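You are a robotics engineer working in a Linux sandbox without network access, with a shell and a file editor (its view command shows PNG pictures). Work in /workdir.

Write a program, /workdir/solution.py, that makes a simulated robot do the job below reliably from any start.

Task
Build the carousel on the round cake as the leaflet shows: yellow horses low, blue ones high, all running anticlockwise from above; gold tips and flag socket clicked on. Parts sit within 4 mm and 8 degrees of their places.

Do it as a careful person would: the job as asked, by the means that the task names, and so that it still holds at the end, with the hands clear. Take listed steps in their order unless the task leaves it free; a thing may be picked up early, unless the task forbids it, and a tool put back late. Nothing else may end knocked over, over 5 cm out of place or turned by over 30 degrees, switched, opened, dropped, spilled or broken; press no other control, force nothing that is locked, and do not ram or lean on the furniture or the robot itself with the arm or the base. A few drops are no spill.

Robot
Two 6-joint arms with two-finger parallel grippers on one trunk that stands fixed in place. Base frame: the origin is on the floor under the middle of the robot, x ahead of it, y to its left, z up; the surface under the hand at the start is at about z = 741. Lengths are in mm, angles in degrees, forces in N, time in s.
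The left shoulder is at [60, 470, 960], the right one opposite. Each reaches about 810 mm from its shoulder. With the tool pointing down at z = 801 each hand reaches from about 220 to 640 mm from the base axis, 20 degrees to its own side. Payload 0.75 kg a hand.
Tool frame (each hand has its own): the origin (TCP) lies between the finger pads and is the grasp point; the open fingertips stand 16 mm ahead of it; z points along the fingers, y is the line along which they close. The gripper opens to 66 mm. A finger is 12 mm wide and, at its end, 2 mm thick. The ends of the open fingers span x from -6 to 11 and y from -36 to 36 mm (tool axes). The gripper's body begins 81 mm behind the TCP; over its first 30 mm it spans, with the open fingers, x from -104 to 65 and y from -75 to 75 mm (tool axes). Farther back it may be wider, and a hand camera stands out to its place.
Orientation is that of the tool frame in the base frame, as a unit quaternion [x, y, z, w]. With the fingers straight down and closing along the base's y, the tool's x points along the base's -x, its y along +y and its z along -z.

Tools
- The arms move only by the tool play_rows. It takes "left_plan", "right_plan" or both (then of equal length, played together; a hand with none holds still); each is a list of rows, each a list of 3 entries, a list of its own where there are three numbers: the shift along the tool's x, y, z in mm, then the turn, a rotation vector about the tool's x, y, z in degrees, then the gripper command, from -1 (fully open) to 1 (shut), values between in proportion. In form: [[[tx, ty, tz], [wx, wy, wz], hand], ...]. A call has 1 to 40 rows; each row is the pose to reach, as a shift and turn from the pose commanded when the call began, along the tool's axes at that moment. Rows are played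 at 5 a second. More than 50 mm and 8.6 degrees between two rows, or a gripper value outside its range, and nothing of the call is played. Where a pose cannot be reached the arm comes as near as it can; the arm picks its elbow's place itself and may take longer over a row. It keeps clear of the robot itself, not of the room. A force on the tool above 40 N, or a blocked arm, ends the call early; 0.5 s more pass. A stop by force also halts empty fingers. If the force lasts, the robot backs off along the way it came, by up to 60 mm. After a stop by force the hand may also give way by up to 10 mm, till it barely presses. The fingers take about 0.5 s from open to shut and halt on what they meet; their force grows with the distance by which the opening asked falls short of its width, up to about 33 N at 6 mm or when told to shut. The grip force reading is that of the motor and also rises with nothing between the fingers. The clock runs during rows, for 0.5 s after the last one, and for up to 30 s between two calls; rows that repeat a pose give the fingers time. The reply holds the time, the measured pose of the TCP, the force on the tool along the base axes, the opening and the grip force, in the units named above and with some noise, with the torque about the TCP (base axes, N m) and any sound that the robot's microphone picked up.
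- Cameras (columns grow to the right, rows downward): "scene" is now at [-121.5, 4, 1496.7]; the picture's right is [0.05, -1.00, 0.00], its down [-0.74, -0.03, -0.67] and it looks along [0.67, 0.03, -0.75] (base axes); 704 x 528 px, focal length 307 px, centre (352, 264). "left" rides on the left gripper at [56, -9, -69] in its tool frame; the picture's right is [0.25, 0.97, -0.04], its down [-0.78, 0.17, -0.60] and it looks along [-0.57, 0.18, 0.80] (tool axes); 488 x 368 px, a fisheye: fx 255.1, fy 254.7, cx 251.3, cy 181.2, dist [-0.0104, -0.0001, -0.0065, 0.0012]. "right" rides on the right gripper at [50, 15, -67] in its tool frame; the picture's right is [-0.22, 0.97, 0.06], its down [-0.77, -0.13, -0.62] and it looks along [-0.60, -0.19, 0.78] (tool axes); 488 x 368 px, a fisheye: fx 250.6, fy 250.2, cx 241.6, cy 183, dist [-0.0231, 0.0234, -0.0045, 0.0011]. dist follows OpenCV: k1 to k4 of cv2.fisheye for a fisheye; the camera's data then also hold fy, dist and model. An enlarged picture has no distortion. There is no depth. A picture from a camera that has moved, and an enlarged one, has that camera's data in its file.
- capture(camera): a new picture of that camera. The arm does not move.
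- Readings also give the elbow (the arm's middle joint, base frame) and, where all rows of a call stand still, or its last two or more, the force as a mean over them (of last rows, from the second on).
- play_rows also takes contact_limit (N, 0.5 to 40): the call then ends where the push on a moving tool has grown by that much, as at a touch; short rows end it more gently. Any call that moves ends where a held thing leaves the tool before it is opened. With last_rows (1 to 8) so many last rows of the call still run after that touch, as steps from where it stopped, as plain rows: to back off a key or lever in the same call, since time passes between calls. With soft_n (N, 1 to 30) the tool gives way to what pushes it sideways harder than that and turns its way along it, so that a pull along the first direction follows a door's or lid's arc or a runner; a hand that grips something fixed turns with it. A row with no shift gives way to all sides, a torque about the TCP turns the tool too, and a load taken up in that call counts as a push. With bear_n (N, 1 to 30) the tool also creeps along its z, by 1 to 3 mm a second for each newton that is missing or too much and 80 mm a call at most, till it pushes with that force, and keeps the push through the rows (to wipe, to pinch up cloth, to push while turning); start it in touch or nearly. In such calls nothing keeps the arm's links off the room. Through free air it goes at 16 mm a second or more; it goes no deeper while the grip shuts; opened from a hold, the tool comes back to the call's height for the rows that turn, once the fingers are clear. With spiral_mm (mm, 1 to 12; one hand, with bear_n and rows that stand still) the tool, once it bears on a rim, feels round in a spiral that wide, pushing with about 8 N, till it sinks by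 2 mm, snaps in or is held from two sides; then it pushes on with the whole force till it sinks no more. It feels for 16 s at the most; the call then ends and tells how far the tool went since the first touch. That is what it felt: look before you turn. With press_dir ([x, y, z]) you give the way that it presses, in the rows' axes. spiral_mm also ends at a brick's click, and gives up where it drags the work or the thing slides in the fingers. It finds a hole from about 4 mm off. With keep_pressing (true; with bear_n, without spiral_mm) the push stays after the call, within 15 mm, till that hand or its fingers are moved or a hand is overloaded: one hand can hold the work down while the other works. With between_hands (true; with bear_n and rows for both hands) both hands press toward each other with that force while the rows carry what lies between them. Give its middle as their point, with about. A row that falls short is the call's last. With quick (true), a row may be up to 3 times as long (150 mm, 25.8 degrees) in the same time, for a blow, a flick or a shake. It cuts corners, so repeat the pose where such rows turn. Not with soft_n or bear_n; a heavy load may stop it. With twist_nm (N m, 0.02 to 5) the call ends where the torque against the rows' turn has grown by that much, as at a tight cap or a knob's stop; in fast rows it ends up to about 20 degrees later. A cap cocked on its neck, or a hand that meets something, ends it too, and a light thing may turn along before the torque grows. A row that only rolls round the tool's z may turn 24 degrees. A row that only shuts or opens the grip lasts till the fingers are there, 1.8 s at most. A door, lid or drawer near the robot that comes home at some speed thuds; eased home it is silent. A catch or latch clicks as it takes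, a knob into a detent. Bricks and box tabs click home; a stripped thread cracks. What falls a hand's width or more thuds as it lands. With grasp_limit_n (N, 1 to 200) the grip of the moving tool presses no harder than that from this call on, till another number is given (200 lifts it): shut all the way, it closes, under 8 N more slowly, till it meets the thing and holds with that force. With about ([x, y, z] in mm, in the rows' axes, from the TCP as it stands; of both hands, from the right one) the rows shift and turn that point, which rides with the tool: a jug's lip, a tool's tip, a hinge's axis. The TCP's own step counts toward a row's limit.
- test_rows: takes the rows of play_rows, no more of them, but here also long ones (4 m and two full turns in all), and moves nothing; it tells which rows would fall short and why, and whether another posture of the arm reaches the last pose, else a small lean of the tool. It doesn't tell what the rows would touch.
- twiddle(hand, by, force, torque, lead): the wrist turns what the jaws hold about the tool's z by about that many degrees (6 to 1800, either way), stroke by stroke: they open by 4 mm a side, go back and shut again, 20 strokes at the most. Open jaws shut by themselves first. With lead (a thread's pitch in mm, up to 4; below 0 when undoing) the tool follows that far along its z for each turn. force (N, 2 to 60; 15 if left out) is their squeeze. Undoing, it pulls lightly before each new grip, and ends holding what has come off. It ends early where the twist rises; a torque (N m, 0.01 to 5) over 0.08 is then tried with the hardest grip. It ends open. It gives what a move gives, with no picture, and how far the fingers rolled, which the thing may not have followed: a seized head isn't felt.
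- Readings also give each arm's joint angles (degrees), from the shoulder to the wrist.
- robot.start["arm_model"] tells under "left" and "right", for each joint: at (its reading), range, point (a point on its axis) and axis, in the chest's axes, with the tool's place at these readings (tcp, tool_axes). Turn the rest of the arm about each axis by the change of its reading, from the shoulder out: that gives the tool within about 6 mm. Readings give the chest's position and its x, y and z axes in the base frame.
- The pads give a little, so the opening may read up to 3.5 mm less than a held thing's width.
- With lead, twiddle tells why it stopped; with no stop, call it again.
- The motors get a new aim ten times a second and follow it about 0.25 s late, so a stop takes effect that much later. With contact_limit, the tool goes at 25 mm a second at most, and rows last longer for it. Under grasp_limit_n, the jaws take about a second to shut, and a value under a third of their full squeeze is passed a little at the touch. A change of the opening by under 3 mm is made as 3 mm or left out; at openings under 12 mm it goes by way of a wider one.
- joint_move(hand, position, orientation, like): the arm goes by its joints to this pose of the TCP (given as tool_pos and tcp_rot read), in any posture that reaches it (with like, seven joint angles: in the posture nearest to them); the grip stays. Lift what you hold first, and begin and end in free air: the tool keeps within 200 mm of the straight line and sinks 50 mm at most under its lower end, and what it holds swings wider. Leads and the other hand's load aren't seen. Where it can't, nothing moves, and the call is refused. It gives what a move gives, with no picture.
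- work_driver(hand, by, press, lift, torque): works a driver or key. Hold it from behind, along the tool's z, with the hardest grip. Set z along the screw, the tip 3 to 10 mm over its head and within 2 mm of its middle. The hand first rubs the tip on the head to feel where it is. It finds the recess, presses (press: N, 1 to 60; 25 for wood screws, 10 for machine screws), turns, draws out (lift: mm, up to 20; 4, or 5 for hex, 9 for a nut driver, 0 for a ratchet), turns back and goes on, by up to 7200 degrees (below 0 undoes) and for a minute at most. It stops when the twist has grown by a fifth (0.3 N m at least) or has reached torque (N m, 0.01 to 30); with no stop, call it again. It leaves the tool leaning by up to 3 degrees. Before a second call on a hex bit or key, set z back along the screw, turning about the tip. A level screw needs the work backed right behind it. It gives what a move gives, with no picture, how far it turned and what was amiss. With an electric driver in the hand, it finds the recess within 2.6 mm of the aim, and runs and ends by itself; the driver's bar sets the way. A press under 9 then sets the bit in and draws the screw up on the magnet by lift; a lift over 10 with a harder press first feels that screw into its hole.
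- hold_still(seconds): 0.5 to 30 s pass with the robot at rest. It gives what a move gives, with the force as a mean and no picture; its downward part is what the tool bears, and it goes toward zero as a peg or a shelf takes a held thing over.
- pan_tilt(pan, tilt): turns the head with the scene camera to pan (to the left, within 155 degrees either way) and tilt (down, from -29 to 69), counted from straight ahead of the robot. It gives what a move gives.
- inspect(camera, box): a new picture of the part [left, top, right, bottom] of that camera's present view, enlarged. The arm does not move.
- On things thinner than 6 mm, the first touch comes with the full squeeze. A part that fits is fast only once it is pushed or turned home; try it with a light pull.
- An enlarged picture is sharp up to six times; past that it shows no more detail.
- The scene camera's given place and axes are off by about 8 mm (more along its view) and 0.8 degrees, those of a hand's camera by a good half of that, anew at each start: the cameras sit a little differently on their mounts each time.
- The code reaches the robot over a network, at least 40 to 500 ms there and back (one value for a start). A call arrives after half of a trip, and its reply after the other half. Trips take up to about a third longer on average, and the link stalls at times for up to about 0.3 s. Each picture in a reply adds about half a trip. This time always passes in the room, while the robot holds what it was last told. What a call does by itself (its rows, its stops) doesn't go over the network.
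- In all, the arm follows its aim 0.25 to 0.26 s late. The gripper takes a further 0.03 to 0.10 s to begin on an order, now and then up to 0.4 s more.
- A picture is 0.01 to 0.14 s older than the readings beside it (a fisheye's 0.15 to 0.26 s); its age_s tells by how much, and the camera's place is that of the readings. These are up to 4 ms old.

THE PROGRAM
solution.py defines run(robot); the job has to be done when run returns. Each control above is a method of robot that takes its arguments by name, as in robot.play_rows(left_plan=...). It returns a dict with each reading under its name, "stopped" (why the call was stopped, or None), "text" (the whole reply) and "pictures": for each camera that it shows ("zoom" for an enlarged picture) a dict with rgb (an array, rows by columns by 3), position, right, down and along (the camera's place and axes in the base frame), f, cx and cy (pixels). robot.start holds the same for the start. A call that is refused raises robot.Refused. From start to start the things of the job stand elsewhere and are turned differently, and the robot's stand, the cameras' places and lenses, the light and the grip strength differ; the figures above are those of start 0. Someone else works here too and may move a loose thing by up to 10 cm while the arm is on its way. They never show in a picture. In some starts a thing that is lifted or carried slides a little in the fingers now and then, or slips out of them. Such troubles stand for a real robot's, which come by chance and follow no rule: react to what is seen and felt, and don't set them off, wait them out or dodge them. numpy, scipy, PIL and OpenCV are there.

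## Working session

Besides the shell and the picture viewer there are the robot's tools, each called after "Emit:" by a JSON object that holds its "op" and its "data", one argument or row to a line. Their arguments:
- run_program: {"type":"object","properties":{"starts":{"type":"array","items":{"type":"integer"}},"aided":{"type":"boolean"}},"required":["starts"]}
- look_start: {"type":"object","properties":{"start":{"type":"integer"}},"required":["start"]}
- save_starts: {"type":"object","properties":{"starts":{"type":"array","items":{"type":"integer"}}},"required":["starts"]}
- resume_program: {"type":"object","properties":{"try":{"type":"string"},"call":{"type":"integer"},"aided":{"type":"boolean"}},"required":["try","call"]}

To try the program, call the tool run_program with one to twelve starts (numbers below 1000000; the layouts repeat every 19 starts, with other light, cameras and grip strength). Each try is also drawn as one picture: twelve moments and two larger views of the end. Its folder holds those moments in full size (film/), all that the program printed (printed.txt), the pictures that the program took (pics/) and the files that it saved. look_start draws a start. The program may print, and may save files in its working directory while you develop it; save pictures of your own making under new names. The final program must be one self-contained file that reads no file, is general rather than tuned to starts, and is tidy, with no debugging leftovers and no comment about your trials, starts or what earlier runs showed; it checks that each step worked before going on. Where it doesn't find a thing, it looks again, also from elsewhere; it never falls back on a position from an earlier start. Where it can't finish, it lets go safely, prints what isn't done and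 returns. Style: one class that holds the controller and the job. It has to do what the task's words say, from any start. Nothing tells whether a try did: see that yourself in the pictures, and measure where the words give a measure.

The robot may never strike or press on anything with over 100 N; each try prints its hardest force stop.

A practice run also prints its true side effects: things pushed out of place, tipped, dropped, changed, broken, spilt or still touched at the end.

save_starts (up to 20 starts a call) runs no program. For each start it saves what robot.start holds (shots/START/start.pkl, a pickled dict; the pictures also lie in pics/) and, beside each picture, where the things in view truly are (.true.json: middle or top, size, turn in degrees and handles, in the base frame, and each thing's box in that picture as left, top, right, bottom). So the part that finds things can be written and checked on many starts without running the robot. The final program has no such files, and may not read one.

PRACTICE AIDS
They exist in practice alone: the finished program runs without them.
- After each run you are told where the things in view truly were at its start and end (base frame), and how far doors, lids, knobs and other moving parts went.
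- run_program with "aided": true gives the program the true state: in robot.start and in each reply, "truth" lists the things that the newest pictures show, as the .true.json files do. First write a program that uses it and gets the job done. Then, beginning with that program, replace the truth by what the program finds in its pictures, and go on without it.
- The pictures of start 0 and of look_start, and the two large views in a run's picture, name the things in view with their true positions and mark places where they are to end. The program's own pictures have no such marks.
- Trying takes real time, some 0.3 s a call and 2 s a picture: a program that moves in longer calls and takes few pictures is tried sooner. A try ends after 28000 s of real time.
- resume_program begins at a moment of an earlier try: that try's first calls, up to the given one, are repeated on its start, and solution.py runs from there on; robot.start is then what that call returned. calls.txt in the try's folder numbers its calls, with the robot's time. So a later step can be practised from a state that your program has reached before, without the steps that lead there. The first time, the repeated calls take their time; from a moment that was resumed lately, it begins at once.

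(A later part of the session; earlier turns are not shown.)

Emit:
{"op": "run_program", "data": {
  "starts": [19,20,21,22,23,24,25,26,27,28],
  "aided": true
}}

```text
start 19: the program ran to its end; ended at 64 s after 62 calls; force stops 0; side effects: none; picture: runs/009_start19/film.png
truly, at the start (base frame, mm): round mint cake middle [489.0, 93.0, 779.0], turned 83.0 degrees; striped column middle [442.0, -189.0, 836.0], turned 117.0 degrees; carousel pole middle [512.0, 506.0, 818.0], turned -80.0 degrees; short spacer middle [466.0, 427.0, 772.0], turned -29.0 degrees; sugar horse middle [395.0, 431.0, 788.0], turned 153.0 degrees; carousel pole middle [523.0, 446.0, 818.0], turned -80.0 degrees; tall spacer middle [466.0, 486.0, 782.0], turned 106.0 degrees; sugar horse middle [318.0, 433.0, 788.0], turned 75.0 degrees; carousel pole middle [533.0, 390.0, 818.0], turned -80.0 degrees; short spacer middle [442.0, 383.0, 772.0], turned 142.0 degrees; sugar horse middle [337.0, 332.0, 788.0], turned -50.0 degrees; carousel pole middle [537.0, 337.0, 818.0], turned -80.0 degrees; tall spacer middle [456.0, 323.0, 782.0], turned 118.0 degrees; sugar horse middle [395.0, 324.0, 788.0], turned -50.0 degrees; carousel canopy middle [571.0, -260.0, 786.0], turned 77.0 degrees; sugar flag middle [457.0, -354.0, 773.0], turned -85.0 degrees
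truly, at the end (base frame, mm): round mint cake middle [489.0, 93.0, 779.0], turned 83.0 degrees; striped column middle [442.0, -189.0, 836.0], turned 117.0 degrees; carousel pole middle [512.0, 506.0, 818.0], turned -80.0 degrees; short spacer middle [466.0, 427.0, 772.0], turned -29.0 degrees; sugar horse middle [395.0, 431.0, 788.0], turned 153.0 degrees; carousel pole middle [523.0, 446.0, 818.0], turned -80.0 degrees; tall spacer middle [466.0, 486.0, 782.0], turned 106.0 degrees; sugar horse middle [318.0, 433.0, 788.0], turned 75.0 degrees; carousel pole middle [533.0, 390.0, 818.0], turned -80.0 degrees; short spacer middle [442.0, 383.0, 772.0], turned 142.0 degrees; sugar horse middle [337.0, 332.0, 788.0], turned -50.0 degrees; carousel pole middle [537.0, 337.0, 818.0], turned -80.0 degrees; tall spacer middle [456.0, 323.0, 782.0], turned 118.0 degrees; sugar horse middle [395.0, 324.0, 788.0], turned -50.0 degrees; carousel canopy middle [571.0, -260.0, 786.0], turned 77.0 degrees; sugar flag middle [457.0, -354.0, 773.0], turned -85.0 degrees

start 20: the program ran to its end; ended at 75 s after 62 calls; force stops 0; side effects: none; picture: runs/009_start20/film.png
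truly, at the start (base frame, mm): round mint cake middle [458.0, -52.0, 769.0], turned 98.0 degrees; striped column middle [467.0, -253.0, 826.0], turned 116.0 degrees; carousel pole middle [646.0, 241.0, 807.0], turned -115.0 degrees; short spacer middle [559.0, 239.0, 762.0], turned 2.0 degrees; sugar horse middle [456.0, 303.0, 778.0], turned -118.0 degrees; carousel pole middle [618.0, 190.0, 807.0], turned -153.0 degrees; tall spacer middle [568.0, 289.0, 772.0], turned 26.0 degrees; sugar horse middle [378.0, 189.0, 778.0], turned 97.0 degrees; carousel pole middle [597.0, 134.0, 807.0], turned -132.0 degrees; short spacer middle [515.0, 143.0, 762.0], turned -107.0 degrees; sugar horse middle [512.0, 290.0, 778.0], turned -62.0 degrees; carousel pole middle [570.0, 88.0, 807.0], turned -115.0 degrees; tall spacer middle [520.0, 106.0, 772.0], turned -135.0 degrees; sugar horse middle [439.0, 187.0, 778.0], turned -135.0 degrees; carousel canopy middle [548.0, -369.0, 776.0], turned -67.0 degrees; sugar flag middle [401.0, -403.0, 763.0], turned -111.0 degrees
truly, at the end (base frame, mm): round mint cake middle [458.0, -52.0, 769.0], turned 98.0 degrees; striped column middle [467.0, -253.0, 826.0], turned 116.0 degrees; carousel pole middle [646.0, 241.0, 807.0], turned -115.0 degrees; short spacer middle [559.0, 239.0, 762.0], turned 2.0 degrees; sugar horse middle [456.0, 303.0, 778.0], turned -118.0 degrees; carousel pole middle [618.0, 190.0, 807.0], turned -153.0 degrees; tall spacer middle [568.0, 289.0, 772.0], turned 26.0 degrees; sugar horse middle [378.0, 189.0, 778.0], turned 97.0 degrees; carousel pole middle [597.0, 134.0, 807.0], turned -132.0 degrees; short spacer middle [515.0, 143.0, 762.0], turned -107.0 degrees; sugar horse middle [512.0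, 290.0, 778.0], turned -62.0 degrees; carousel pole middle [570.0, 88.0, 807.0], turned -115.0 degrees; tall spacer middle [520.0, 106.0, 772.0], turned -135.0 degrees; sugar horse middle [439.0, 187.0, 778.0], turned -135.0 degrees; carousel canopy middle [548.0, -369.0, 776.0], turned -67.0 degrees; sugar flag middle [401.0, -403.0, 763.0], turned -111.0 degrees

start 21: the program ran to its end; ended at 57 s after 62 calls; force stops 0; side effects: none; picture: runs/009_start21/film.png
truly, at the start (base frame, mm): round mint cake middle [391.0, 51.0, 781.0], turned -75.0 degrees; striped column middle [375.0, -213.0, 838.0], turned -177.0 degrees; carousel pole middle [464.0, 460.0, 820.0], turned -76.0 degrees; short spacer middle [390.0, 371.0, 773.0], turned 17.0 degrees; sugar horse middle [349.0, 395.0, 789.0], turned -142.0 degrees; carousel pole middle [478.0, 404.0, 820.0], turned -76.0 degrees; tall spacer middle [382.0, 436.0, 783.0], turned -58.0 degrees; sugar horse middle [259.0, 380.0, 789.0], turned -152.0 degrees; carousel pole middle [493.0, 348.0, 820.0], turned -76.0 degrees; short spacer middle [423.0, 308.0, 773.0], turned 148.0 degrees; sugar horse middle [290.0, 289.0, 789.0], turned 130.0 degrees; carousel pole middle [507.0, 292.0, 820.0], turned -72.0 degrees; tall spacer middle [444.0, 283.0, 783.0], turned 100.0 degrees; sugar horse middle [357.0, 285.0, 789.0], turned 166.0 degrees; carousel canopy middle [490.0, -250.0, 788.0], turned -102.0 degrees; sugar flag middle [405.0, -377.0, 774.0], turned -83.0 degrees
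truly, at the end (base frame, mm): round mint cake middle [391.0, 51.0, 781.0], turned -75.0 degrees; striped column middle [375.0, -213.0, 838.0], turned -177.0 degrees; carousel pole middle [464.0, 460.0, 820.0], turned -76.0 degrees; short spacer middle [390.0, 371.0, 773.0], turned 17.0 degrees; sugar horse middle [349.0, 395.0, 789.0], turned -142.0 degrees; carousel pole middle [478.0, 404.0, 820.0], turned -76.0 degrees; tall spacer middle [382.0, 436.0, 783.0], turned -58.0 degrees; sugar horse middle [259.0, 380.0, 789.0], turned -152.0 degrees; carousel pole middle [493.0, 348.0, 820.0], turned -76.0 degrees; short spacer middle [423.0, 308.0, 773.0], turned 148.0 degrees; sugar horse middle [290.0, 289.0, 789.0], turned 130.0 degrees; carousel pole middle [507.0, 292.0, 820.0], turned -72.0 degrees; tall spacer middle [444.0, 283.0, 783.0], turned 100.0 degrees; sugar horse middle [357.0, 285.0, 789.0], turned 166.0 degrees; carousel canopy middle [490.0, -250.0, 788.0], turned -102.0 degrees; sugar flag middle [405.0, -377.0, 774.0], turned -83.0 degrees

start 22: the program ran to its end; ended at 70 s after 62 calls; force stops 0; side effects: none; picture: runs/009_start22/film.png
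truly, at the start (base frame, mm): round mint cake middle [437.0, 11.0, 784.0], turned -3.0 degrees; striped column middle [370.0, -214.0, 844.0], turned -46.0 degrees; carousel pole middle [672.0, 326.0, 824.0], turned -115.0 degrees; short spacer middle [587.0, 299.0, 776.0], turned 50.0 degrees; sugar horse middle [462.0, 373.0, 793.0], turned -103.0 degrees; carousel pole middle [645.0, 268.0, 824.0], turned -116.0 degrees; tall spacer middle [619.0, 350.0, 786.0], turned 10.0 degrees; sugar horse middle [519.0, 385.0, 793.0], turned -147.0 degrees; carousel pole middle [618.0, 219.0, 824.0], turned -147.0 degrees; short spacer middle [530.0, 265.0, 776.0], turned -104.0 degrees; sugar horse middle [473.0, 276.0, 793.0], turned -146.0 degrees; carousel pole middle [590.0, 166.0, 824.0], turned -115.0 degrees; tall spacer middle [521.0, 178.0, 786.0], turned 6.0 degrees; sugar horse middle [411.0, 258.0, 793.0], turned -43.0 degrees; carousel canopy middle [469.0, -315.0, 791.0], turned 147.0 degrees; sugar flag middle [345.0, -386.0, 777.0], turned -83.0 degrees
truly, at the end (base frame, mm): round mint cake middle [437.0, 11.0, 784.0], turned -3.0 degrees; striped column middle [370.0, -214.0, 844.0], turned -46.0 degrees; carousel pole middle [672.0, 326.0, 824.0], turned -115.0 degrees; short spacer middle [587.0, 299.0, 776.0], turned 50.0 degrees; sugar horse middle [462.0, 373.0, 793.0], turned -103.0 degrees; carousel pole middle [645.0, 268.0, 824.0], turned -116.0 degrees; tall spacer middle [619.0, 350.0, 786.0], turned 10.0 degrees; sugar horse middle [519.0, 385.0, 793.0], turned -147.0 degrees; carousel pole middle [618.0, 219.0, 824.0], turned -147.0 degrees; short spacer middle [530.0, 265.0, 776.0], turned -104.0 degrees; sugar horse middle [473.0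, 276.0, 793.0], turned -146.0 degrees; carousel pole middle [590.0, 166.0, 824.0], turned -115.0 degrees; tall spacer middle [521.0, 178.0, 786.0], turned 6.0 degrees; sugar horse middle [411.0, 258.0, 793.0], turned -43.0 degrees; carousel canopy middle [469.0, -315.0, 791.0], turned 147.0 degrees; sugar flag middle [345.0, -386.0, 777.0], turned -83.0 degrees

start 23: the program ran to its end; ended at 60 s after 62 calls; force stops 0; side effects: none; picture: runs/009_start23/film.png
truly, at the start (base frame, mm): round mint cake middle [481.0, -22.0, 784.0], turned -104.0 degrees; striped column middle [355.0, -247.0, 841.0], turned 95.0 degrees; carousel pole middle [643.0, 318.0, 822.0], turned -108.0 degrees; short spacer middle [563.0, 277.0, 777.0], turned -20.0 degrees; sugar horse middle [501.0, 356.0, 793.0], turned -61.0 degrees; carousel pole middle [618.0, 267.0, 822.0], turned -115.0 degrees; tall spacer middle [554.0, 357.0, 787.0], turned 31.0 degrees; sugar horse middle [432.0, 372.0, 793.0], turned 166.0 degrees; carousel pole middle [594.0, 216.0, 822.0], turned -115.0 degrees; short spacer middle [527.0, 264.0, 777.0], turned -177.0 degrees; sugar horse middle [389.0, 283.0, 793.0], turned -167.0 degrees; carousel pole middle [570.0, 165.0, 822.0], turned -114.0 degrees; tall spacer middle [504.0, 209.0, 787.0], turned 19.0 degrees; sugar horse middle [461.0, 243.0, 793.0], turned -179.0 degrees; carousel canopy middle [444.0, -346.0, 791.0], turned 79.0 degrees; sugar flag middle [324.0, -407.0, 778.0], turned -101.0 degrees
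truly, at the end (base frame, mm): round mint cake middle [481.0, -22.0, 784.0], turned -104.0 degrees; striped column middle [355.0, -247.0, 841.0], turned 95.0 degrees; carousel pole middle [643.0, 318.0, 822.0], turned -108.0 degrees; short spacer middle [563.0, 277.0, 777.0], turned -20.0 degrees; sugar horse middle [501.0, 356.0, 793.0], turned -61.0 degrees; carousel pole middle [618.0, 267.0, 822.0], turned -115.0 degrees; tall spacer middle [554.0, 357.0, 787.0], turned 31.0 degrees; sugar horse middle [432.0, 372.0, 793.0], turned 166.0 degrees; carousel pole middle [594.0, 216.0, 822.0], turned -115.0 degrees; short spacer middle [527.0, 264.0, 777.0], turned -177.0 degrees; sugar horse middle [389.0, 283.0, 793.0], turned -167.0 degrees; carousel pole middle [570.0, 165.0, 822.0], turned -114.0 degrees; tall spacer middle [504.0, 209.0, 787.0], turned 19.0 degrees; sugar horse middle [461.0, 243.0, 793.0], turned -179.0 degrees; carousel canopy middle [444.0, -346.0, 791.0], turned 79.0 degrees; sugar flag middle [324.0, -407.0, 778.0], turned -101.0 degrees

start 24: the program ran to its end; ended at 72 s after 62 calls; force stops 0; side effects: none; picture: runs/009_start24/film.png
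truly, at the start (base frame, mm): round mint cake middle [467.0, 72.0, 782.0], turned 118.0 degrees; striped column middle [505.0, -203.0, 840.0], turned 46.0 degrees; carousel pole middle [630.0, 463.0, 821.0], turned -97.0 degrees; short spacer middle [544.0, 412.0, 775.0], turned -175.0 degrees; sugar horse middle [419.0, 410.0, 790.0], turned 167.0 degrees; carousel pole middle [636.0, 405.0, 821.0], turned -86.0 degrees; tall spacer middle [575.0, 448.0, 784.0], turned 11.0 degrees; sugar horse middle [500.0, 398.0, 790.0], turned 99.0 degrees; carousel pole middle [640.0, 347.0, 821.0], turned -86.0 degrees; short spacer middle [568.0, 360.0, 775.0], turned 101.0 degrees; sugar horse middle [506.0, 292.0, 790.0], turned -9.0 degrees; carousel pole middle [645.0, 289.0, 821.0], turned -86.0 degrees; tall spacer middle [573.0, 272.0, 784.0], turned 101.0 degrees; sugar horse middle [408.0, 320.0, 790.0], turned -93.0 degrees; carousel canopy middle [612.0, -290.0, 789.0], turned 63.0 degrees; sugar flag middle [472.0, -369.0, 775.0], turned -96.0 degrees
truly, at the end (base frame, mm): round mint cake middle [467.0, 72.0, 782.0], turned 118.0 degrees; striped column middle [505.0, -203.0, 840.0], turned 46.0 degrees; carousel pole middle [630.0, 463.0, 821.0], turned -97.0 degrees; short spacer middle [544.0, 412.0, 775.0], turned -175.0 degrees; sugar horse middle [419.0, 410.0, 790.0], turned 167.0 degrees; carousel pole middle [636.0, 405.0, 821.0], turned -86.0 degrees; tall spacer middle [575.0, 448.0, 784.0], turned 11.0 degrees; sugar horse middle [500.0, 398.0, 790.0], turned 99.0 degrees; carousel pole middle [640.0, 347.0, 821.0], turned -86.0 degrees; short spacer middle [568.0, 360.0, 775.0], turned 101.0 degrees; sugar horse middle [506.0, 292.0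, 790.0], turned -9.0 degrees; carousel pole middle [645.0, 289.0, 821.0], turned -86.0 degrees; tall spacer middle [573.0, 272.0, 784.0], turned 101.0 degrees; sugar horse middle [408.0, 320.0, 790.0], turned -93.0 degrees; carousel canopy middle [612.0, -290.0, 789.0], turned 63.0 degrees; sugar flag middle [472.0, -369.0, 775.0], turned -96.0 degrees

start 25: the program ran to its end; ended at 67 s after 62 calls; force stops 0; side effects: none; picture: runs/009_start25/film.png
truly, at the start (base frame, mm): round mint cake middle [506.0, -32.0, 772.0], turned -109.0 degrees; striped column middle [460.0, -233.0, 831.0], turned 167.0 degrees; carousel pole middle [608.0, 423.0, 812.0], turned -85.0 degrees; short spacer middle [399.0, -224.0, 764.0], turned 27.0 degrees; sugar horse middle [456.0, 281.0, 780.0], turned 37.0 degrees; carousel pole middle [613.0, 363.0, 812.0], turned -108.0 degrees; tall spacer middle [537.0, 431.0, 774.0], turned -175.0 degrees; sugar horse middle [370.0, 381.0, 780.0], turned -110.0 degrees; carousel pole middle [618.0, 305.0, 812.0], turned -85.0 degrees; short spacer middle [430.0, -402.0, 764.0], turned -85.0 degrees; sugar horse middle [379.0, 277.0, 780.0], turned -76.0 degrees; carousel pole middle [624.0, 246.0, 812.0], turned -106.0 degrees; tall spacer middle [538.0, 249.0, 774.0], turned -39.0 degrees; sugar horse middle [452.0, 398.0, 780.0], turned 166.0 degrees; carousel canopy middle [566.0, -323.0, 779.0], turned 39.0 degrees; sugar flag middle [472.0, -403.0, 765.0], turned -86.0 degrees
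truly, at the end (base frame, mm): round mint cake middle [506.0, -32.0, 772.0], turned -109.0 degrees; striped column middle [460.0, -233.0, 831.0], turned 167.0 degrees; carousel pole middle [608.0, 423.0, 812.0], turned -85.0 degrees; short spacer middle [399.0, -224.0, 764.0], turned 27.0 degrees; sugar horse middle [456.0, 281.0, 780.0], turned 37.0 degrees; carousel pole middle [613.0, 363.0, 812.0], turned -108.0 degrees; tall spacer middle [537.0, 431.0, 774.0], turned -175.0 degrees; sugar horse middle [370.0, 381.0, 780.0], turned -110.0 degrees; carousel pole middle [618.0, 305.0, 812.0], turned -85.0 degrees; short spacer middle [430.0, -402.0, 764.0], turned -85.0 degrees; sugar horse middle [379.0, 277.0, 780.0], turned -76.0 degrees; carousel pole middle [624.0, 246.0, 812.0], turned -106.0 degrees; tall spacer middle [538.0, 249.0, 774.0], turned -39.0 degrees; sugar horse middle [452.0, 398.0, 780.0], turned 166.0 degrees; carousel canopy middle [566.0, -323.0, 779.0], turned 39.0 degrees; sugar flag middle [472.0, -403.0, 765.0], turned -86.0 degrees

start 26: the program ran to its end; ended at 74 s after 62 calls; force stops 0; side effects: none; picture: runs/009_start26/film.png
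truly, at the start (base frame, mm): round mint cake middle [454.0, 42.0, 770.0], turned -171.0 degrees; striped column middle [425.0, -234.0, 828.0], turned -93.0 degrees; carousel pole middle [503.0, 447.0, 809.0], turned -95.0 degrees; short spacer middle [440.0, 388.0, 763.0], turned 151.0 degrees; sugar horse middle [303.0, 434.0, 779.0], turned -43.0 degrees; carousel pole middle [497.0, 390.0, 809.0], turned -95.0 degrees; tall spacer middle [422.0, 427.0, 773.0], turned 57.0 degrees; sugar horse middle [363.0, 422.0, 779.0], turned -94.0 degrees; carousel pole middle [492.0, 332.0, 809.0], turned -95.0 degrees; short spacer middle [416.0, 359.0, 763.0], turned 7.0 degrees; sugar horse middle [329.0, 326.0, 779.0], turned 111.0 degrees; carousel pole middle [486.0, 275.0, 809.0], turned -95.0 degrees; tall spacer middle [386.0, 282.0, 773.0], turned -177.0 degrees; sugar horse middle [278.0, 299.0, 779.0], turned -14.0 degrees; carousel canopy middle [549.0, -311.0, 777.0], turned -148.0 degrees; sugar flag middle [419.0, -401.0, 764.0], turned -92.0 degrees
truly, at the end (base frame, mm): round mint cake middle [454.0, 42.0, 770.0], turned -171.0 degrees; striped column middle [425.0, -234.0, 828.0], turned -93.0 degrees; carousel pole middle [503.0, 447.0, 809.0], turned -95.0 degrees; short spacer middle [440.0, 388.0, 763.0], turned 151.0 degrees; sugar horse middle [303.0, 434.0, 779.0], turned -43.0 degrees; carousel pole middle [497.0, 390.0, 809.0], turned -95.0 degrees; tall spacer middle [422.0, 427.0, 773.0], turned 57.0 degrees; sugar horse middle [363.0, 422.0, 779.0], turned -94.0 degrees; carousel pole middle [492.0, 332.0, 809.0], turned -95.0 degrees; short spacer middle [416.0, 359.0, 763.0], turned 7.0 degrees; sugar horse middle [329.0, 326.0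, 779.0], turned 111.0 degrees; carousel pole middle [486.0, 275.0, 809.0], turned -95.0 degrees; tall spacer middle [386.0, 282.0, 773.0], turned -177.0 degrees; sugar horse middle [278.0, 299.0, 779.0], turned -14.0 degrees; carousel canopy middle [549.0, -311.0, 777.0], turned -148.0 degrees; sugar flag middle [419.0, -401.0, 764.0], turned -92.0 degrees

start 27: the program ran to its end; ended at 64 s after 62 calls; force stops 0; side effects: none; picture: runs/009_start27/film.png
truly, at the start (base frame, mm): round mint cake middle [510.0, -9.0, 769.0], turned 178.0 degrees; striped column middle [361.0, -254.0, 825.0], turned 87.0 degrees; carousel pole middle [671.0, 396.0, 807.0], turned -99.0 degrees; short spacer middle [569.0, 346.0, 762.0], turned 170.0 degrees; sugar horse middle [466.0, 395.0, 777.0], turned -94.0 degrees; carousel pole middle [663.0, 337.0, 807.0], turned -72.0 degrees; tall spacer middle [580.0, 402.0, 771.0], turned 155.0 degrees; sugar horse middle [509.0, 391.0, 777.0], turned 79.0 degrees; carousel pole middle [654.0, 282.0, 807.0], turned -65.0 degrees; short spacer middle [594.0, 288.0, 762.0], turned -141.0 degrees; sugar horse middle [491.0, 269.0, 777.0], turned 119.0 degrees; carousel pole middle [639.0, 228.0, 807.0], turned -90.0 degrees; tall spacer middle [566.0, 263.0, 771.0], turned -178.0 degrees; sugar horse middle [437.0, 288.0, 777.0], turned -84.0 degrees; carousel canopy middle [471.0, -336.0, 776.0], turned -79.0 degrees; sugar flag middle [345.0, -417.0, 762.0], turned -83.0 degrees
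truly, at the end (base frame, mm): round mint cake middle [510.0, -9.0, 769.0], turned 178.0 degrees; striped column middle [361.0, -254.0, 825.0], turned 87.0 degrees; carousel pole middle [671.0, 396.0, 807.0], turned -99.0 degrees; short spacer middle [569.0, 346.0, 762.0], turned 170.0 degrees; sugar horse middle [466.0, 395.0, 777.0], turned -94.0 degrees; carousel pole middle [663.0, 337.0, 807.0], turned -72.0 degrees; tall spacer middle [580.0, 402.0, 771.0], turned 155.0 degrees; sugar horse middle [509.0, 391.0, 777.0], turned 79.0 degrees; carousel pole middle [654.0, 282.0, 807.0], turned -65.0 degrees; short spacer middle [594.0, 288.0, 762.0], turned -141.0 degrees; sugar horse middle [491.0, 269.0, 777.0], turned 119.0 degrees; carousel pole middle [639.0, 228.0, 807.0], turned -90.0 degrees; tall spacer middle [566.0, 263.0, 771.0], turned -178.0 degrees; sugar horse middle [437.0, 288.0, 777.0], turned -84.0 degrees; carousel canopy middle [471.0, -336.0, 776.0], turned -79.0 degrees; sugar flag middle [345.0, -417.0, 762.0], turned -83.0 degrees

start 28: the program ran to its end; ended at 65 s after 62 calls; force stops 0; side effects: none; picture: runs/009_start28/film.png
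truly, at the start (base frame, mm): round mint cake middle [445.0, 80.0, 770.0], turned -53.0 degrees; striped column middle [428.0, -178.0, 830.0], turned -79.0 degrees; carousel pole middle [433.0, 489.0, 810.0], turned -82.0 degrees; short spacer middle [383.0, 422.0, 763.0], turned 17.0 degrees; sugar horse middle [384.0, 279.0, 779.0], turned 71.0 degrees; carousel pole middle [461.0, 439.0, 811.0], turned -61.0 degrees; tall spacer middle [360.0, 451.0, 773.0], turned -5.0 degrees; sugar horse middle [299.0, 396.0, 779.0], turned 54.0 degrees; carousel pole middle [490.0, 387.0, 811.0], turned -61.0 degrees; short spacer middle [404.0, 340.0, 763.0], turned 103.0 degrees; sugar horse middle [311.0, 256.0, 779.0], turned 67.0 degrees; carousel pole middle [518.0, 333.0, 810.0], turned -80.0 degrees; tall spacer middle [459.0, 289.0, 773.0], turned -160.0 degrees; sugar horse middle [238.0, 344.0, 779.0], turned -67.0 degrees; carousel canopy middle [548.0, -257.0, 778.0], turned 170.0 degrees; sugar flag middle [457.0, -348.0, 764.0], turned -80.0 degrees
truly, at the end (base frame, mm): round mint cake middle [445.0, 80.0, 770.0], turned -53.0 degrees; striped column middle [428.0, -178.0, 830.0], turned -79.0 degrees; carousel pole middle [433.0, 489.0, 810.0], turned -82.0 degrees; short spacer middle [383.0, 422.0, 763.0], turned 17.0 degrees; sugar horse middle [384.0, 279.0, 779.0], turned 71.0 degrees; carousel pole middle [461.0, 439.0, 811.0], turned -61.0 degrees; tall spacer middle [360.0, 451.0, 773.0], turned -5.0 degrees; sugar horse middle [299.0, 396.0, 779.0], turned 54.0 degrees; carousel pole middle [490.0, 387.0, 811.0], turned -61.0 degrees; short spacer middle [404.0, 340.0, 763.0], turned 103.0 degrees; sugar horse middle [311.0, 256.0, 779.0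], turned 67.0 degrees; carousel pole middle [518.0, 333.0, 810.0], turned -80.0 degrees; tall spacer middle [459.0, 289.0, 773.0], turned -160.0 degrees; sugar horse middle [238.0, 344.0, 779.0], turned -67.0 degrees; carousel canopy middle [548.0, -257.0, 778.0], turned 170.0 degrees; sugar flag middle [457.0, -348.0, 764.0], turned -80.0 degrees
```

Emit:
{"op": "run_program", "data": {
  "starts": [29,30,31,32,33,34,35,36,37],
  "aided": true
}}

```text
start 29: the program ran to its end; ended at 59 s after 62 calls; force stops 0; side effects: none; picture: runs/010_start29/film.png
truly, at the start (base frame, mm): round mint cake middle [502.0, 51.0, 788.0], turned -4.0 degrees; striped column middle [449.0, -168.0, 847.0], turned 164.0 degrees; carousel pole middle [579.0, 501.0, 827.0], turned -61.0 degrees; short spacer middle [481.0, 435.0, 780.0], turned 53.0 degrees; sugar horse middle [357.0, 473.0, 796.0], turned -3.0 degrees; carousel pole middle [578.0, 443.0, 827.0], turned -105.0 degrees; tall spacer middle [514.0, 472.0, 790.0], turned 127.0 degrees; sugar horse middle [408.0, 459.0, 796.0], turned -90.0 degrees; carousel pole middle [577.0, 383.0, 827.0], turned -89.0 degrees; short spacer middle [513.0, 379.0, 780.0], turned -36.0 degrees; sugar horse middle [371.0, 357.0, 796.0], turned -127.0 degrees; carousel pole middle [576.0, 325.0, 827.0], turned -93.0 degrees; tall spacer middle [487.0, 349.0, 790.0], turned 136.0 degrees; sugar horse middle [425.0, 377.0, 796.0], turned 66.0 degrees; carousel canopy middle [571.0, -232.0, 795.0], turned 16.0 degrees; sugar flag middle [451.0, -338.0, 781.0], turned -89.0 degrees
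truly, at the end (base frame, mm): round mint cake middle [502.0, 51.0, 788.0], turned -4.0 degrees; striped column middle [449.0, -168.0, 847.0], turned 164.0 degrees; carousel pole middle [579.0, 501.0, 827.0], turned -61.0 degrees; short spacer middle [481.0, 435.0, 780.0], turned 53.0 degrees; sugar horse middle [357.0, 473.0, 796.0], turned -3.0 degrees; carousel pole middle [578.0, 443.0, 827.0], turned -105.0 degrees; tall spacer middle [514.0, 472.0, 790.0], turned 127.0 degrees; sugar horse middle [408.0, 459.0, 796.0], turned -90.0 degrees; carousel pole middle [577.0, 383.0, 827.0], turned -89.0 degrees; short spacer middle [513.0, 379.0, 780.0], turned -36.0 degrees; sugar horse middle [371.0, 357.0, 796.0], turned -127.0 degrees; carousel pole middle [576.0, 325.0, 827.0], turned -93.0 degrees; tall spacer middle [487.0, 349.0, 790.0], turned 136.0 degrees; sugar horse middle [425.0, 377.0, 796.0], turned 66.0 degrees; carousel canopy middle [571.0, -232.0, 795.0], turned 16.0 degrees; sugar flag middle [451.0, -338.0, 781.0], turned -89.0 degrees

start 30: the program ran to its end; ended at 80 s after 62 calls; force stops 0; side effects: none; picture: runs/010_start30/film.png
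truly, at the start (base frame, mm): round mint cake middle [428.0, -76.0, 783.0], turned -12.0 degrees; striped column middle [337.0, -275.0, 840.0], turned 91.0 degrees; carousel pole middle [545.0, 342.0, 822.0], turned -89.0 degrees; short spacer middle [271.0, -299.0, 776.0], turned 101.0 degrees; sugar horse middle [387.0, 329.0, 792.0], turned -82.0 degrees; carousel pole middle [547.0, 281.0, 822.0], turned -89.0 degrees; tall spacer middle [472.0, 322.0, 786.0], turned 54.0 degrees; sugar horse middle [315.0, 187.0, 792.0], turned -102.0 degrees; carousel pole middle [548.0, 224.0, 822.0], turned -89.0 degrees; short spacer middle [451.0, 271.0, 776.0], turned -65.0 degrees; sugar horse middle [345.0, 314.0, 792.0], turned -68.0 degrees; carousel pole middle [543.0, 172.0, 822.0], turned -98.0 degrees; tall spacer middle [481.0, 155.0, 786.0], turned -155.0 degrees; sugar horse middle [397.0, 220.0, 792.0], turned -166.0 degrees; carousel canopy middle [453.0, -341.0, 790.0], turned -1.0 degrees; sugar flag middle [358.0, -438.0, 777.0], turned -82.0 degrees
truly, at the end (base frame, mm): round mint cake middle [428.0, -76.0, 783.0], turned -12.0 degrees; striped column middle [337.0, -275.0, 840.0], turned 91.0 degrees; carousel pole middle [545.0, 342.0, 822.0], turned -89.0 degrees; short spacer middle [271.0, -299.0, 776.0], turned 101.0 degrees; sugar horse middle [387.0, 329.0, 792.0], turned -82.0 degrees; carousel pole middle [547.0, 281.0, 822.0], turned -89.0 degrees; tall spacer middle [472.0, 322.0, 786.0], turned 54.0 degrees; sugar horse middle [315.0, 187.0, 792.0], turned -102.0 degrees; carousel pole middle [548.0, 224.0, 822.0], turned -89.0 degrees; short spacer middle [451.0, 271.0, 776.0], turned -65.0 degrees; sugar horse middle [345.0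, 314.0, 792.0], turned -68.0 degrees; carousel pole middle [543.0, 172.0, 822.0], turned -98.0 degrees; tall spacer middle [481.0, 155.0, 786.0], turned -155.0 degrees; sugar horse middle [397.0, 220.0, 792.0], turned -166.0 degrees; carousel canopy middle [453.0, -341.0, 790.0], turned -1.0 degrees; sugar flag middle [358.0, -438.0, 777.0], turned -82.0 degrees

start 31: the program ran to its end; ended at 61 s after 62 calls; force stops 0; side effects: none; picture: runs/010_start31/film.png
truly, at the start (base frame, mm): round mint cake middle [427.0, 48.0, 774.0], turned 159.0 degrees; striped column middle [448.0, -208.0, 833.0], turned 169.0 degrees; carousel pole middle [515.0, 481.0, 814.0], turned -83.0 degrees; short spacer middle [467.0, 414.0, 766.0], turned -162.0 degrees; sugar horse middle [393.0, 304.0, 782.0], turned 177.0 degrees; carousel pole middle [521.0, 420.0, 814.0], turned -104.0 degrees; tall spacer middle [443.0, 456.0, 776.0], turned 17.0 degrees; sugar horse middle [313.0, 293.0, 782.0], turned -20.0 degrees; carousel pole middle [529.0, 363.0, 814.0], turned -83.0 degrees; short spacer middle [450.0, 329.0, 766.0], turned 28.0 degrees; sugar horse middle [369.0, 411.0, 782.0], turned -50.0 degrees; carousel pole middle [537.0, 304.0, 814.0], turned -83.0 degrees; tall spacer middle [460.0, 275.0, 776.0], turned 1.0 degrees; sugar horse middle [312.0, 415.0, 782.0], turned 98.0 degrees; carousel canopy middle [563.0, -273.0, 781.0], turned 124.0 degrees; sugar flag middle [436.0, -380.0, 767.0], turned -81.0 degrees
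truly, at the end (base frame, mm): round mint cake middle [427.0, 48.0, 774.0], turned 159.0 degrees; striped column middle [448.0, -208.0, 833.0], turned 169.0 degrees; carousel pole middle [515.0, 481.0, 814.0], turned -83.0 degrees; short spacer middle [467.0, 414.0, 766.0], turned -162.0 degrees; sugar horse middle [393.0, 304.0, 782.0], turned 177.0 degrees; carousel pole middle [521.0, 420.0, 814.0], turned -104.0 degrees; tall spacer middle [443.0, 456.0, 776.0], turned 17.0 degrees; sugar horse middle [313.0, 293.0, 782.0], turned -20.0 degrees; carousel pole middle [529.0, 363.0, 814.0], turned -83.0 degrees; short spacer middle [450.0, 329.0, 766.0], turned 28.0 degrees; sugar horse middle [369.0, 411.0, 782.0], turned -50.0 degrees; carousel pole middle [537.0, 304.0, 814.0], turned -83.0 degrees; tall spacer middle [460.0, 275.0, 776.0], turned 1.0 degrees; sugar horse middle [312.0, 415.0, 782.0], turned 98.0 degrees; carousel canopy middle [563.0, -273.0, 781.0], turned 124.0 degrees; sugar flag middle [436.0, -380.0, 767.0], turned -81.0 degrees

start 32: the program ran to its end; ended at 57 s after 62 calls; force stops 0; side effects: none; picture: runs/010_start32/film.png
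truly, at the start (base frame, mm): round mint cake middle [443.0, -8.0, 776.0], turned -65.0 degrees; striped column middle [429.0, -189.0, 836.0], turned -40.0 degrees; carousel pole middle [576.0, 396.0, 817.0], turned -82.0 degrees; short spacer middle [466.0, 346.0, 769.0], turned -172.0 degrees; sugar horse middle [349.0, 431.0, 785.0], turned -40.0 degrees; carousel pole middle [553.0, 340.0, 817.0], turned -151.0 degrees; tall spacer middle [509.0, 406.0, 779.0], turned -48.0 degrees; sugar horse middle [300.0, 315.0, 785.0], turned 116.0 degrees; carousel pole middle [539.0, 278.0, 817.0], turned -107.0 degrees; short spacer middle [477.0, 311.0, 769.0], turned -141.0 degrees; sugar horse middle [442.0, 394.0, 785.0], turned -142.0 degrees; carousel pole middle [517.0, 224.0, 817.0], turned -74.0 degrees; tall spacer middle [430.0, 231.0, 779.0], turned 62.0 degrees; sugar horse middle [382.0, 308.0, 785.0], turned -178.0 degrees; carousel canopy middle [521.0, -288.0, 784.0], turned -59.0 degrees; sugar flag middle [409.0, -360.0, 770.0], turned -79.0 degrees
truly, at the end (base frame, mm): round mint cake middle [443.0, -8.0, 776.0], turned -65.0 degrees; striped column middle [429.0, -189.0, 836.0], turned -40.0 degrees; carousel pole middle [576.0, 396.0, 817.0], turned -82.0 degrees; short spacer middle [466.0, 346.0, 769.0], turned -172.0 degrees; sugar horse middle [349.0, 431.0, 785.0], turned -40.0 degrees; carousel pole middle [553.0, 340.0, 817.0], turned -151.0 degrees; tall spacer middle [509.0, 406.0, 779.0], turned -48.0 degrees; sugar horse middle [300.0, 315.0, 785.0], turned 116.0 degrees; carousel pole middle [539.0, 278.0, 817.0], turned -107.0 degrees; short spacer middle [477.0, 311.0, 769.0], turned -141.0 degrees; sugar horse middle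 [442.0, 394.0, 785.0], turned -142.0 degrees; carousel pole middle [517.0, 224.0, 817.0], turned -74.0 degrees; tall spacer middle [430.0, 231.0, 779.0], turned 62.0 degrees; sugar horse middle [382.0, 308.0, 785.0], turned -178.0 degrees; carousel canopy middle [521.0, -288.0, 784.0], turned -59.0 degrees; sugar flag middle [409.0, -360.0, 770.0], turned -79.0 degrees

start 33: the program ran to its end; ended at 62 s after 62 calls; force stops 0; side effects: none; picture: runs/010_start33/film.png
truly, at the start (base frame, mm): round mint cake middle [450.0, 7.0, 776.0], turned 168.0 degrees; striped column middle [435.0, -228.0, 833.0], turned 63.0 degrees; carousel pole middle [504.0, 442.0, 815.0], turned -82.0 degrees; short spacer middle [370.0, -328.0, 769.0], turned 5.0 degrees; sugar horse middle [315.0, 328.0, 784.0], turned 102.0 degrees; carousel pole middle [533.0, 393.0, 815.0], turned -60.0 degrees; tall spacer middle [417.0, 404.0, 778.0], turned 164.0 degrees; sugar horse middle [389.0, 208.0, 784.0], turned 93.0 degrees; carousel pole middle [560.0, 343.0, 815.0], turned -55.0 degrees; short spacer middle [335.0, -370.0, 769.0], turned 177.0 degrees; sugar horse middle [394.0, 344.0, 784.0], turned -41.0 degrees; carousel pole middle [589.0, 294.0, 815.0], turned -82.0 degrees; tall spacer middle [527.0, 242.0, 778.0], turned -31.0 degrees; sugar horse middle [472.0, 239.0, 784.0], turned -128.0 degrees; carousel canopy middle [530.0, -324.0, 783.0], turned 102.0 degrees; sugar flag middle [411.0, -392.0, 770.0], turned -102.0 degrees
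truly, at the end (base frame, mm): round mint cake middle [450.0, 7.0, 776.0], turned 168.0 degrees; striped column middle [435.0, -228.0, 833.0], turned 63.0 degrees; carousel pole middle [504.0, 442.0, 815.0], turned -82.0 degrees; short spacer middle [370.0, -328.0, 769.0], turned 5.0 degrees; sugar horse middle [315.0, 328.0, 784.0], turned 102.0 degrees; carousel pole middle [533.0, 393.0, 815.0], turned -60.0 degrees; tall spacer middle [417.0, 404.0, 778.0], turned 164.0 degrees; sugar horse middle [389.0, 208.0, 784.0], turned 93.0 degrees; carousel pole middle [560.0, 343.0, 815.0], turned -55.0 degrees; short spacer middle [335.0, -370.0, 769.0], turned 177.0 degrees; sugar horse middle [394.0, 344.0, 784.0], turned -41.0 degrees; carousel pole middle [589.0, 294.0, 815.0], turned -82.0 degrees; tall spacer middle [527.0, 242.0, 778.0], turned -31.0 degrees; sugar horse middle [472.0, 239.0, 784.0], turned -128.0 degrees; carousel canopy middle [530.0, -324.0, 783.0], turned 102.0 degrees; sugar flag middle [411.0, -392.0, 770.0], turned -102.0 degrees

start 34: the program ran to its end; ended at 83 s after 62 calls; force stops 0; side effects: none; picture: runs/010_start34/film.png
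truly, at the start (base frame, mm): round mint cake middle [574.0, 4.0, 786.0], turned -98.0 degrees; striped column middle [466.0, -225.0, 845.0], turned 61.0 degrees; carousel pole middle [660.0, 462.0, 826.0], turned -66.0 degrees; sugar horse middle [443.0, 396.0, 795.0], turned -105.0 degrees; carousel pole middle [657.0, 400.0, 826.0], turned -126.0 degrees; tall spacer middle [608.0, 441.0, 788.0], turned 155.0 degrees; sugar horse middle [507.0, 444.0, 795.0], turned -28.0 degrees; carousel pole middle [664.0, 337.0, 826.0], turned -88.0 degrees; sugar horse middle [527.0, 303.0, 795.0], turned -99.0 degrees; carousel pole middle [661.0, 280.0, 826.0], turned -85.0 degrees; tall spacer middle [583.0, 305.0, 788.0], turned -98.0 degrees; sugar horse middle [439.0, 301.0, 795.0], turned 81.0 degrees; carousel canopy middle [597.0, -295.0, 793.0], turned 117.0 degrees; sugar flag middle [491.0, -396.0, 779.0], turned -82.0 degrees; pole tip middle [409.0, -221.0, 780.0], turned -125.0 degrees; pole tip middle [402.0, -265.0, 780.0], turned -118.0 degrees
truly, at the end (base frame, mm): round mint cake middle [574.0, 4.0, 786.0], turned -98.0 degrees; striped column middle [466.0, -225.0, 845.0], turned 61.0 degrees; carousel pole middle [660.0, 462.0, 826.0], turned -66.0 degrees; short spacer middle [579.0, 381.0, 778.0], turned -147.0 degrees; sugar horse middle [443.0, 396.0, 795.0], turned -105.0 degrees; carousel pole middle [657.0, 400.0, 826.0], turned -126.0 degrees; tall spacer middle [608.0, 441.0, 788.0], turned 155.0 degrees; sugar horse middle [507.0, 444.0, 795.0], turned -28.0 degrees; carousel pole middle [664.0, 337.0, 826.0], turned -88.0 degrees; short spacer middle [587.0, 337.0, 778.0], turned -35.0 degrees; sugar horse middle [527.0, 303.0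, 795.0], turned -99.0 degrees; carousel pole middle [661.0, 280.0, 826.0], turned -85.0 degrees; tall spacer middle [583.0, 305.0, 788.0], turned -98.0 degrees; sugar horse middle [439.0, 301.0, 795.0], turned 81.0 degrees; carousel canopy middle [597.0, -295.0, 793.0], turned 117.0 degrees; sugar flag middle [491.0, -396.0, 779.0], turned -82.0 degrees

start 35: the program ran to its end; ended at 69 s after 62 calls; force stops 0; side effects: none; picture: runs/010_start35/film.png
truly, at the start (base frame, mm): round mint cake middle [442.0, 17.0, 776.0], turned 149.0 degrees; striped column middle [375.0, -245.0, 834.0], turned -166.0 degrees; carousel pole middle [520.0, 452.0, 815.0], turned -97.0 degrees; short spacer middle [439.0, 377.0, 769.0], turned -96.0 degrees; sugar horse middle [310.0, 358.0, 785.0], turned 112.0 degrees; carousel pole middle [528.0, 395.0, 815.0], turned -82.0 degrees; tall spacer middle [456.0, 415.0, 779.0], turned -128.0 degrees; sugar horse middle [363.0, 384.0, 785.0], turned -71.0 degrees; carousel pole middle [535.0, 333.0, 815.0], turned -114.0 degrees; short spacer middle [455.0, 337.0, 769.0], turned 174.0 degrees; sugar horse middle [324.0, 287.0, 785.0], turned -156.0 degrees; carousel pole middle [547.0, 281.0, 815.0], turned -55.0 degrees; tall spacer middle [479.0, 286.0, 779.0], turned -2.0 degrees; sugar horse middle [411.0, 288.0, 785.0], turned -59.0 degrees; carousel canopy middle [481.0, -302.0, 783.0], turned -54.0 degrees; sugar flag middle [384.0, -411.0, 770.0], turned -88.0 degrees
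truly, at the end (base frame, mm): round mint cake middle [442.0, 17.0, 776.0], turned 149.0 degrees; striped column middle [375.0, -245.0, 834.0], turned -166.0 degrees; carousel pole middle [520.0, 452.0, 815.0], turned -97.0 degrees; short spacer middle [439.0, 377.0, 769.0], turned -96.0 degrees; sugar horse middle [310.0, 358.0, 785.0], turned 112.0 degrees; carousel pole middle [528.0, 395.0, 815.0], turned -82.0 degrees; tall spacer middle [456.0, 415.0, 779.0], turned -128.0 degrees; sugar horse middle [363.0, 384.0, 785.0], turned -71.0 degrees; carousel pole middle [535.0, 333.0, 815.0], turned -114.0 degrees; short spacer middle [455.0, 337.0, 769.0], turned 174.0 degrees; sugar horse middle [324.0, 287.0, 785.0], turned -156.0 degrees; carousel pole middle [547.0, 281.0, 815.0], turned -55.0 degrees; tall spacer middle [479.0, 286.0, 779.0], turned -2.0 degrees; sugar horse middle [411.0, 288.0, 785.0], turned -59.0 degrees; carousel canopy middle [481.0, -302.0, 783.0], turned -54.0 degrees; sugar flag middle [384.0, -411.0, 770.0], turned -88.0 degrees

start 36: the program ran to its end; ended at 64 s after 62 calls; force stops 0; side effects: none; picture: runs/010_start36/film.png
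truly, at the start (base frame, mm): round mint cake middle [388.0, 33.0, 789.0], turned 61.0 degrees; striped column middle [405.0, -226.0, 848.0], turned -36.0 degrees; carousel pole middle [654.0, 362.0, 829.0], turned -109.0 degrees; short spacer middle [534.0, 334.0, 782.0], turned 153.0 degrees; sugar horse middle [425.0, 394.0, 798.0], turned -42.0 degrees; carousel pole middle [634.0, 308.0, 829.0], turned -95.0 degrees; tall spacer middle [592.0, 375.0, 791.0], turned 114.0 degrees; sugar horse middle [492.0, 383.0, 798.0], turned -76.0 degrees; carousel pole middle [616.0, 251.0, 829.0], turned -109.0 degrees; short spacer middle [534.0, 266.0, 782.0], turned -116.0 degrees; sugar horse middle [465.0, 270.0, 798.0], turned -52.0 degrees; carousel pole middle [596.0, 196.0, 829.0], turned -107.0 degrees; tall spacer middle [509.0, 234.0, 791.0], turned 177.0 degrees; sugar horse middle [393.0, 304.0, 798.0], turned 13.0 degrees; carousel canopy middle [435.0, -370.0, 796.0], turned 166.0 degrees; sugar flag middle [311.0, -367.0, 783.0], turned -124.0 degrees
truly, at the end (base frame, mm): round mint cake middle [388.0, 33.0, 789.0], turned 61.0 degrees; striped column middle [405.0, -226.0, 848.0], turned -36.0 degrees; carousel pole middle [654.0, 362.0, 829.0], turned -109.0 degrees; short spacer middle [534.0, 334.0, 782.0], turned 153.0 degrees; sugar horse middle [425.0, 394.0, 798.0], turned -42.0 degrees; carousel pole middle [634.0, 308.0, 829.0], turned -95.0 degrees; tall spacer middle [592.0, 375.0, 791.0], turned 114.0 degrees; sugar horse middle [492.0, 383.0, 798.0], turned -76.0 degrees; carousel pole middle [616.0, 251.0, 829.0], turned -109.0 degrees; short spacer middle [534.0, 266.0, 782.0], turned -116.0 degrees; sugar horse middle [465.0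, 270.0, 798.0], turned -52.0 degrees; carousel pole middle [596.0, 196.0, 829.0], turned -107.0 degrees; tall spacer middle [509.0, 234.0, 791.0], turned 177.0 degrees; sugar horse middle [393.0, 304.0, 798.0], turned 13.0 degrees; carousel canopy middle [435.0, -370.0, 796.0], turned 166.0 degrees; sugar flag middle [311.0, -367.0, 783.0], turned -124.0 degrees

start 37: the program ran to its end; ended at 76 s after 62 calls; force stops 0; side effects: none; picture: runs/010_start37/film.png
truly, at the start (base frame, mm): round mint cake middle [485.0, -72.0, 777.0], turned 16.0 degrees; striped column middle [407.0, -303.0, 837.0], turned -164.0 degrees; carousel pole middle [623.0, 326.0, 818.0], turned -92.0 degrees; short spacer middle [525.0, 277.0, 770.0], turned 19.0 degrees; sugar horse middle [387.0, 290.0, 786.0], turned 5.0 degrees; carousel pole middle [621.0, 262.0, 818.0], turned -92.0 degrees; tall spacer middle [525.0, 338.0, 780.0], turned -52.0 degrees; sugar horse middle [387.0, 194.0, 786.0], turned -17.0 degrees; carousel pole middle [620.0, 203.0, 818.0], turned -119.0 degrees; short spacer middle [530.0, 189.0, 770.0], turned -102.0 degrees; sugar horse middle [471.0, 194.0, 786.0], turned -162.0 degrees; carousel pole middle [613.0, 147.0, 818.0], turned -92.0 degrees; tall spacer middle [522.0, 131.0, 780.0], turned 0.0 degrees; sugar horse middle [468.0, 311.0, 786.0], turned -134.0 degrees; carousel canopy middle [533.0, -366.0, 785.0], turned 123.0 degrees; sugar flag middle [424.0, -475.0, 771.0], turned -85.0 degrees
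truly, at the end (base frame, mm): round mint cake middle [485.0, -72.0, 777.0], turned 16.0 degrees; striped column middle [407.0, -303.0, 837.0], turned -164.0 degrees; carousel pole middle [623.0, 326.0, 818.0], turned -92.0 degrees; short spacer middle [525.0, 277.0, 770.0], turned 19.0 degrees; sugar horse middle [387.0, 290.0, 786.0], turned 5.0 degrees; carousel pole middle [621.0, 262.0, 818.0], turned -92.0 degrees; tall spacer middle [525.0, 338.0, 780.0], turned -52.0 degrees; sugar horse middle [387.0, 194.0, 786.0], turned -17.0 degrees; carousel pole middle [620.0, 203.0, 818.0], turned -119.0 degrees; short spacer middle [530.0, 189.0, 770.0], turned -102.0 degrees; sugar horse middle [471.0, 194.0, 786.0], turned -162.0 degrees; carousel pole middle [613.0, 147.0, 818.0], turned -92.0 degrees; tall spacer middle [522.0, 131.0, 780.0], turned 0.0 degrees; sugar horse middle [468.0, 311.0, 786.0], turned -134.0 degrees; carousel canopy middle [533.0, -366.0, 785.0], turned 123.0 degrees; sugar flag middle [424.0, -475.0, 771.0], turned -85.0 degrees
```

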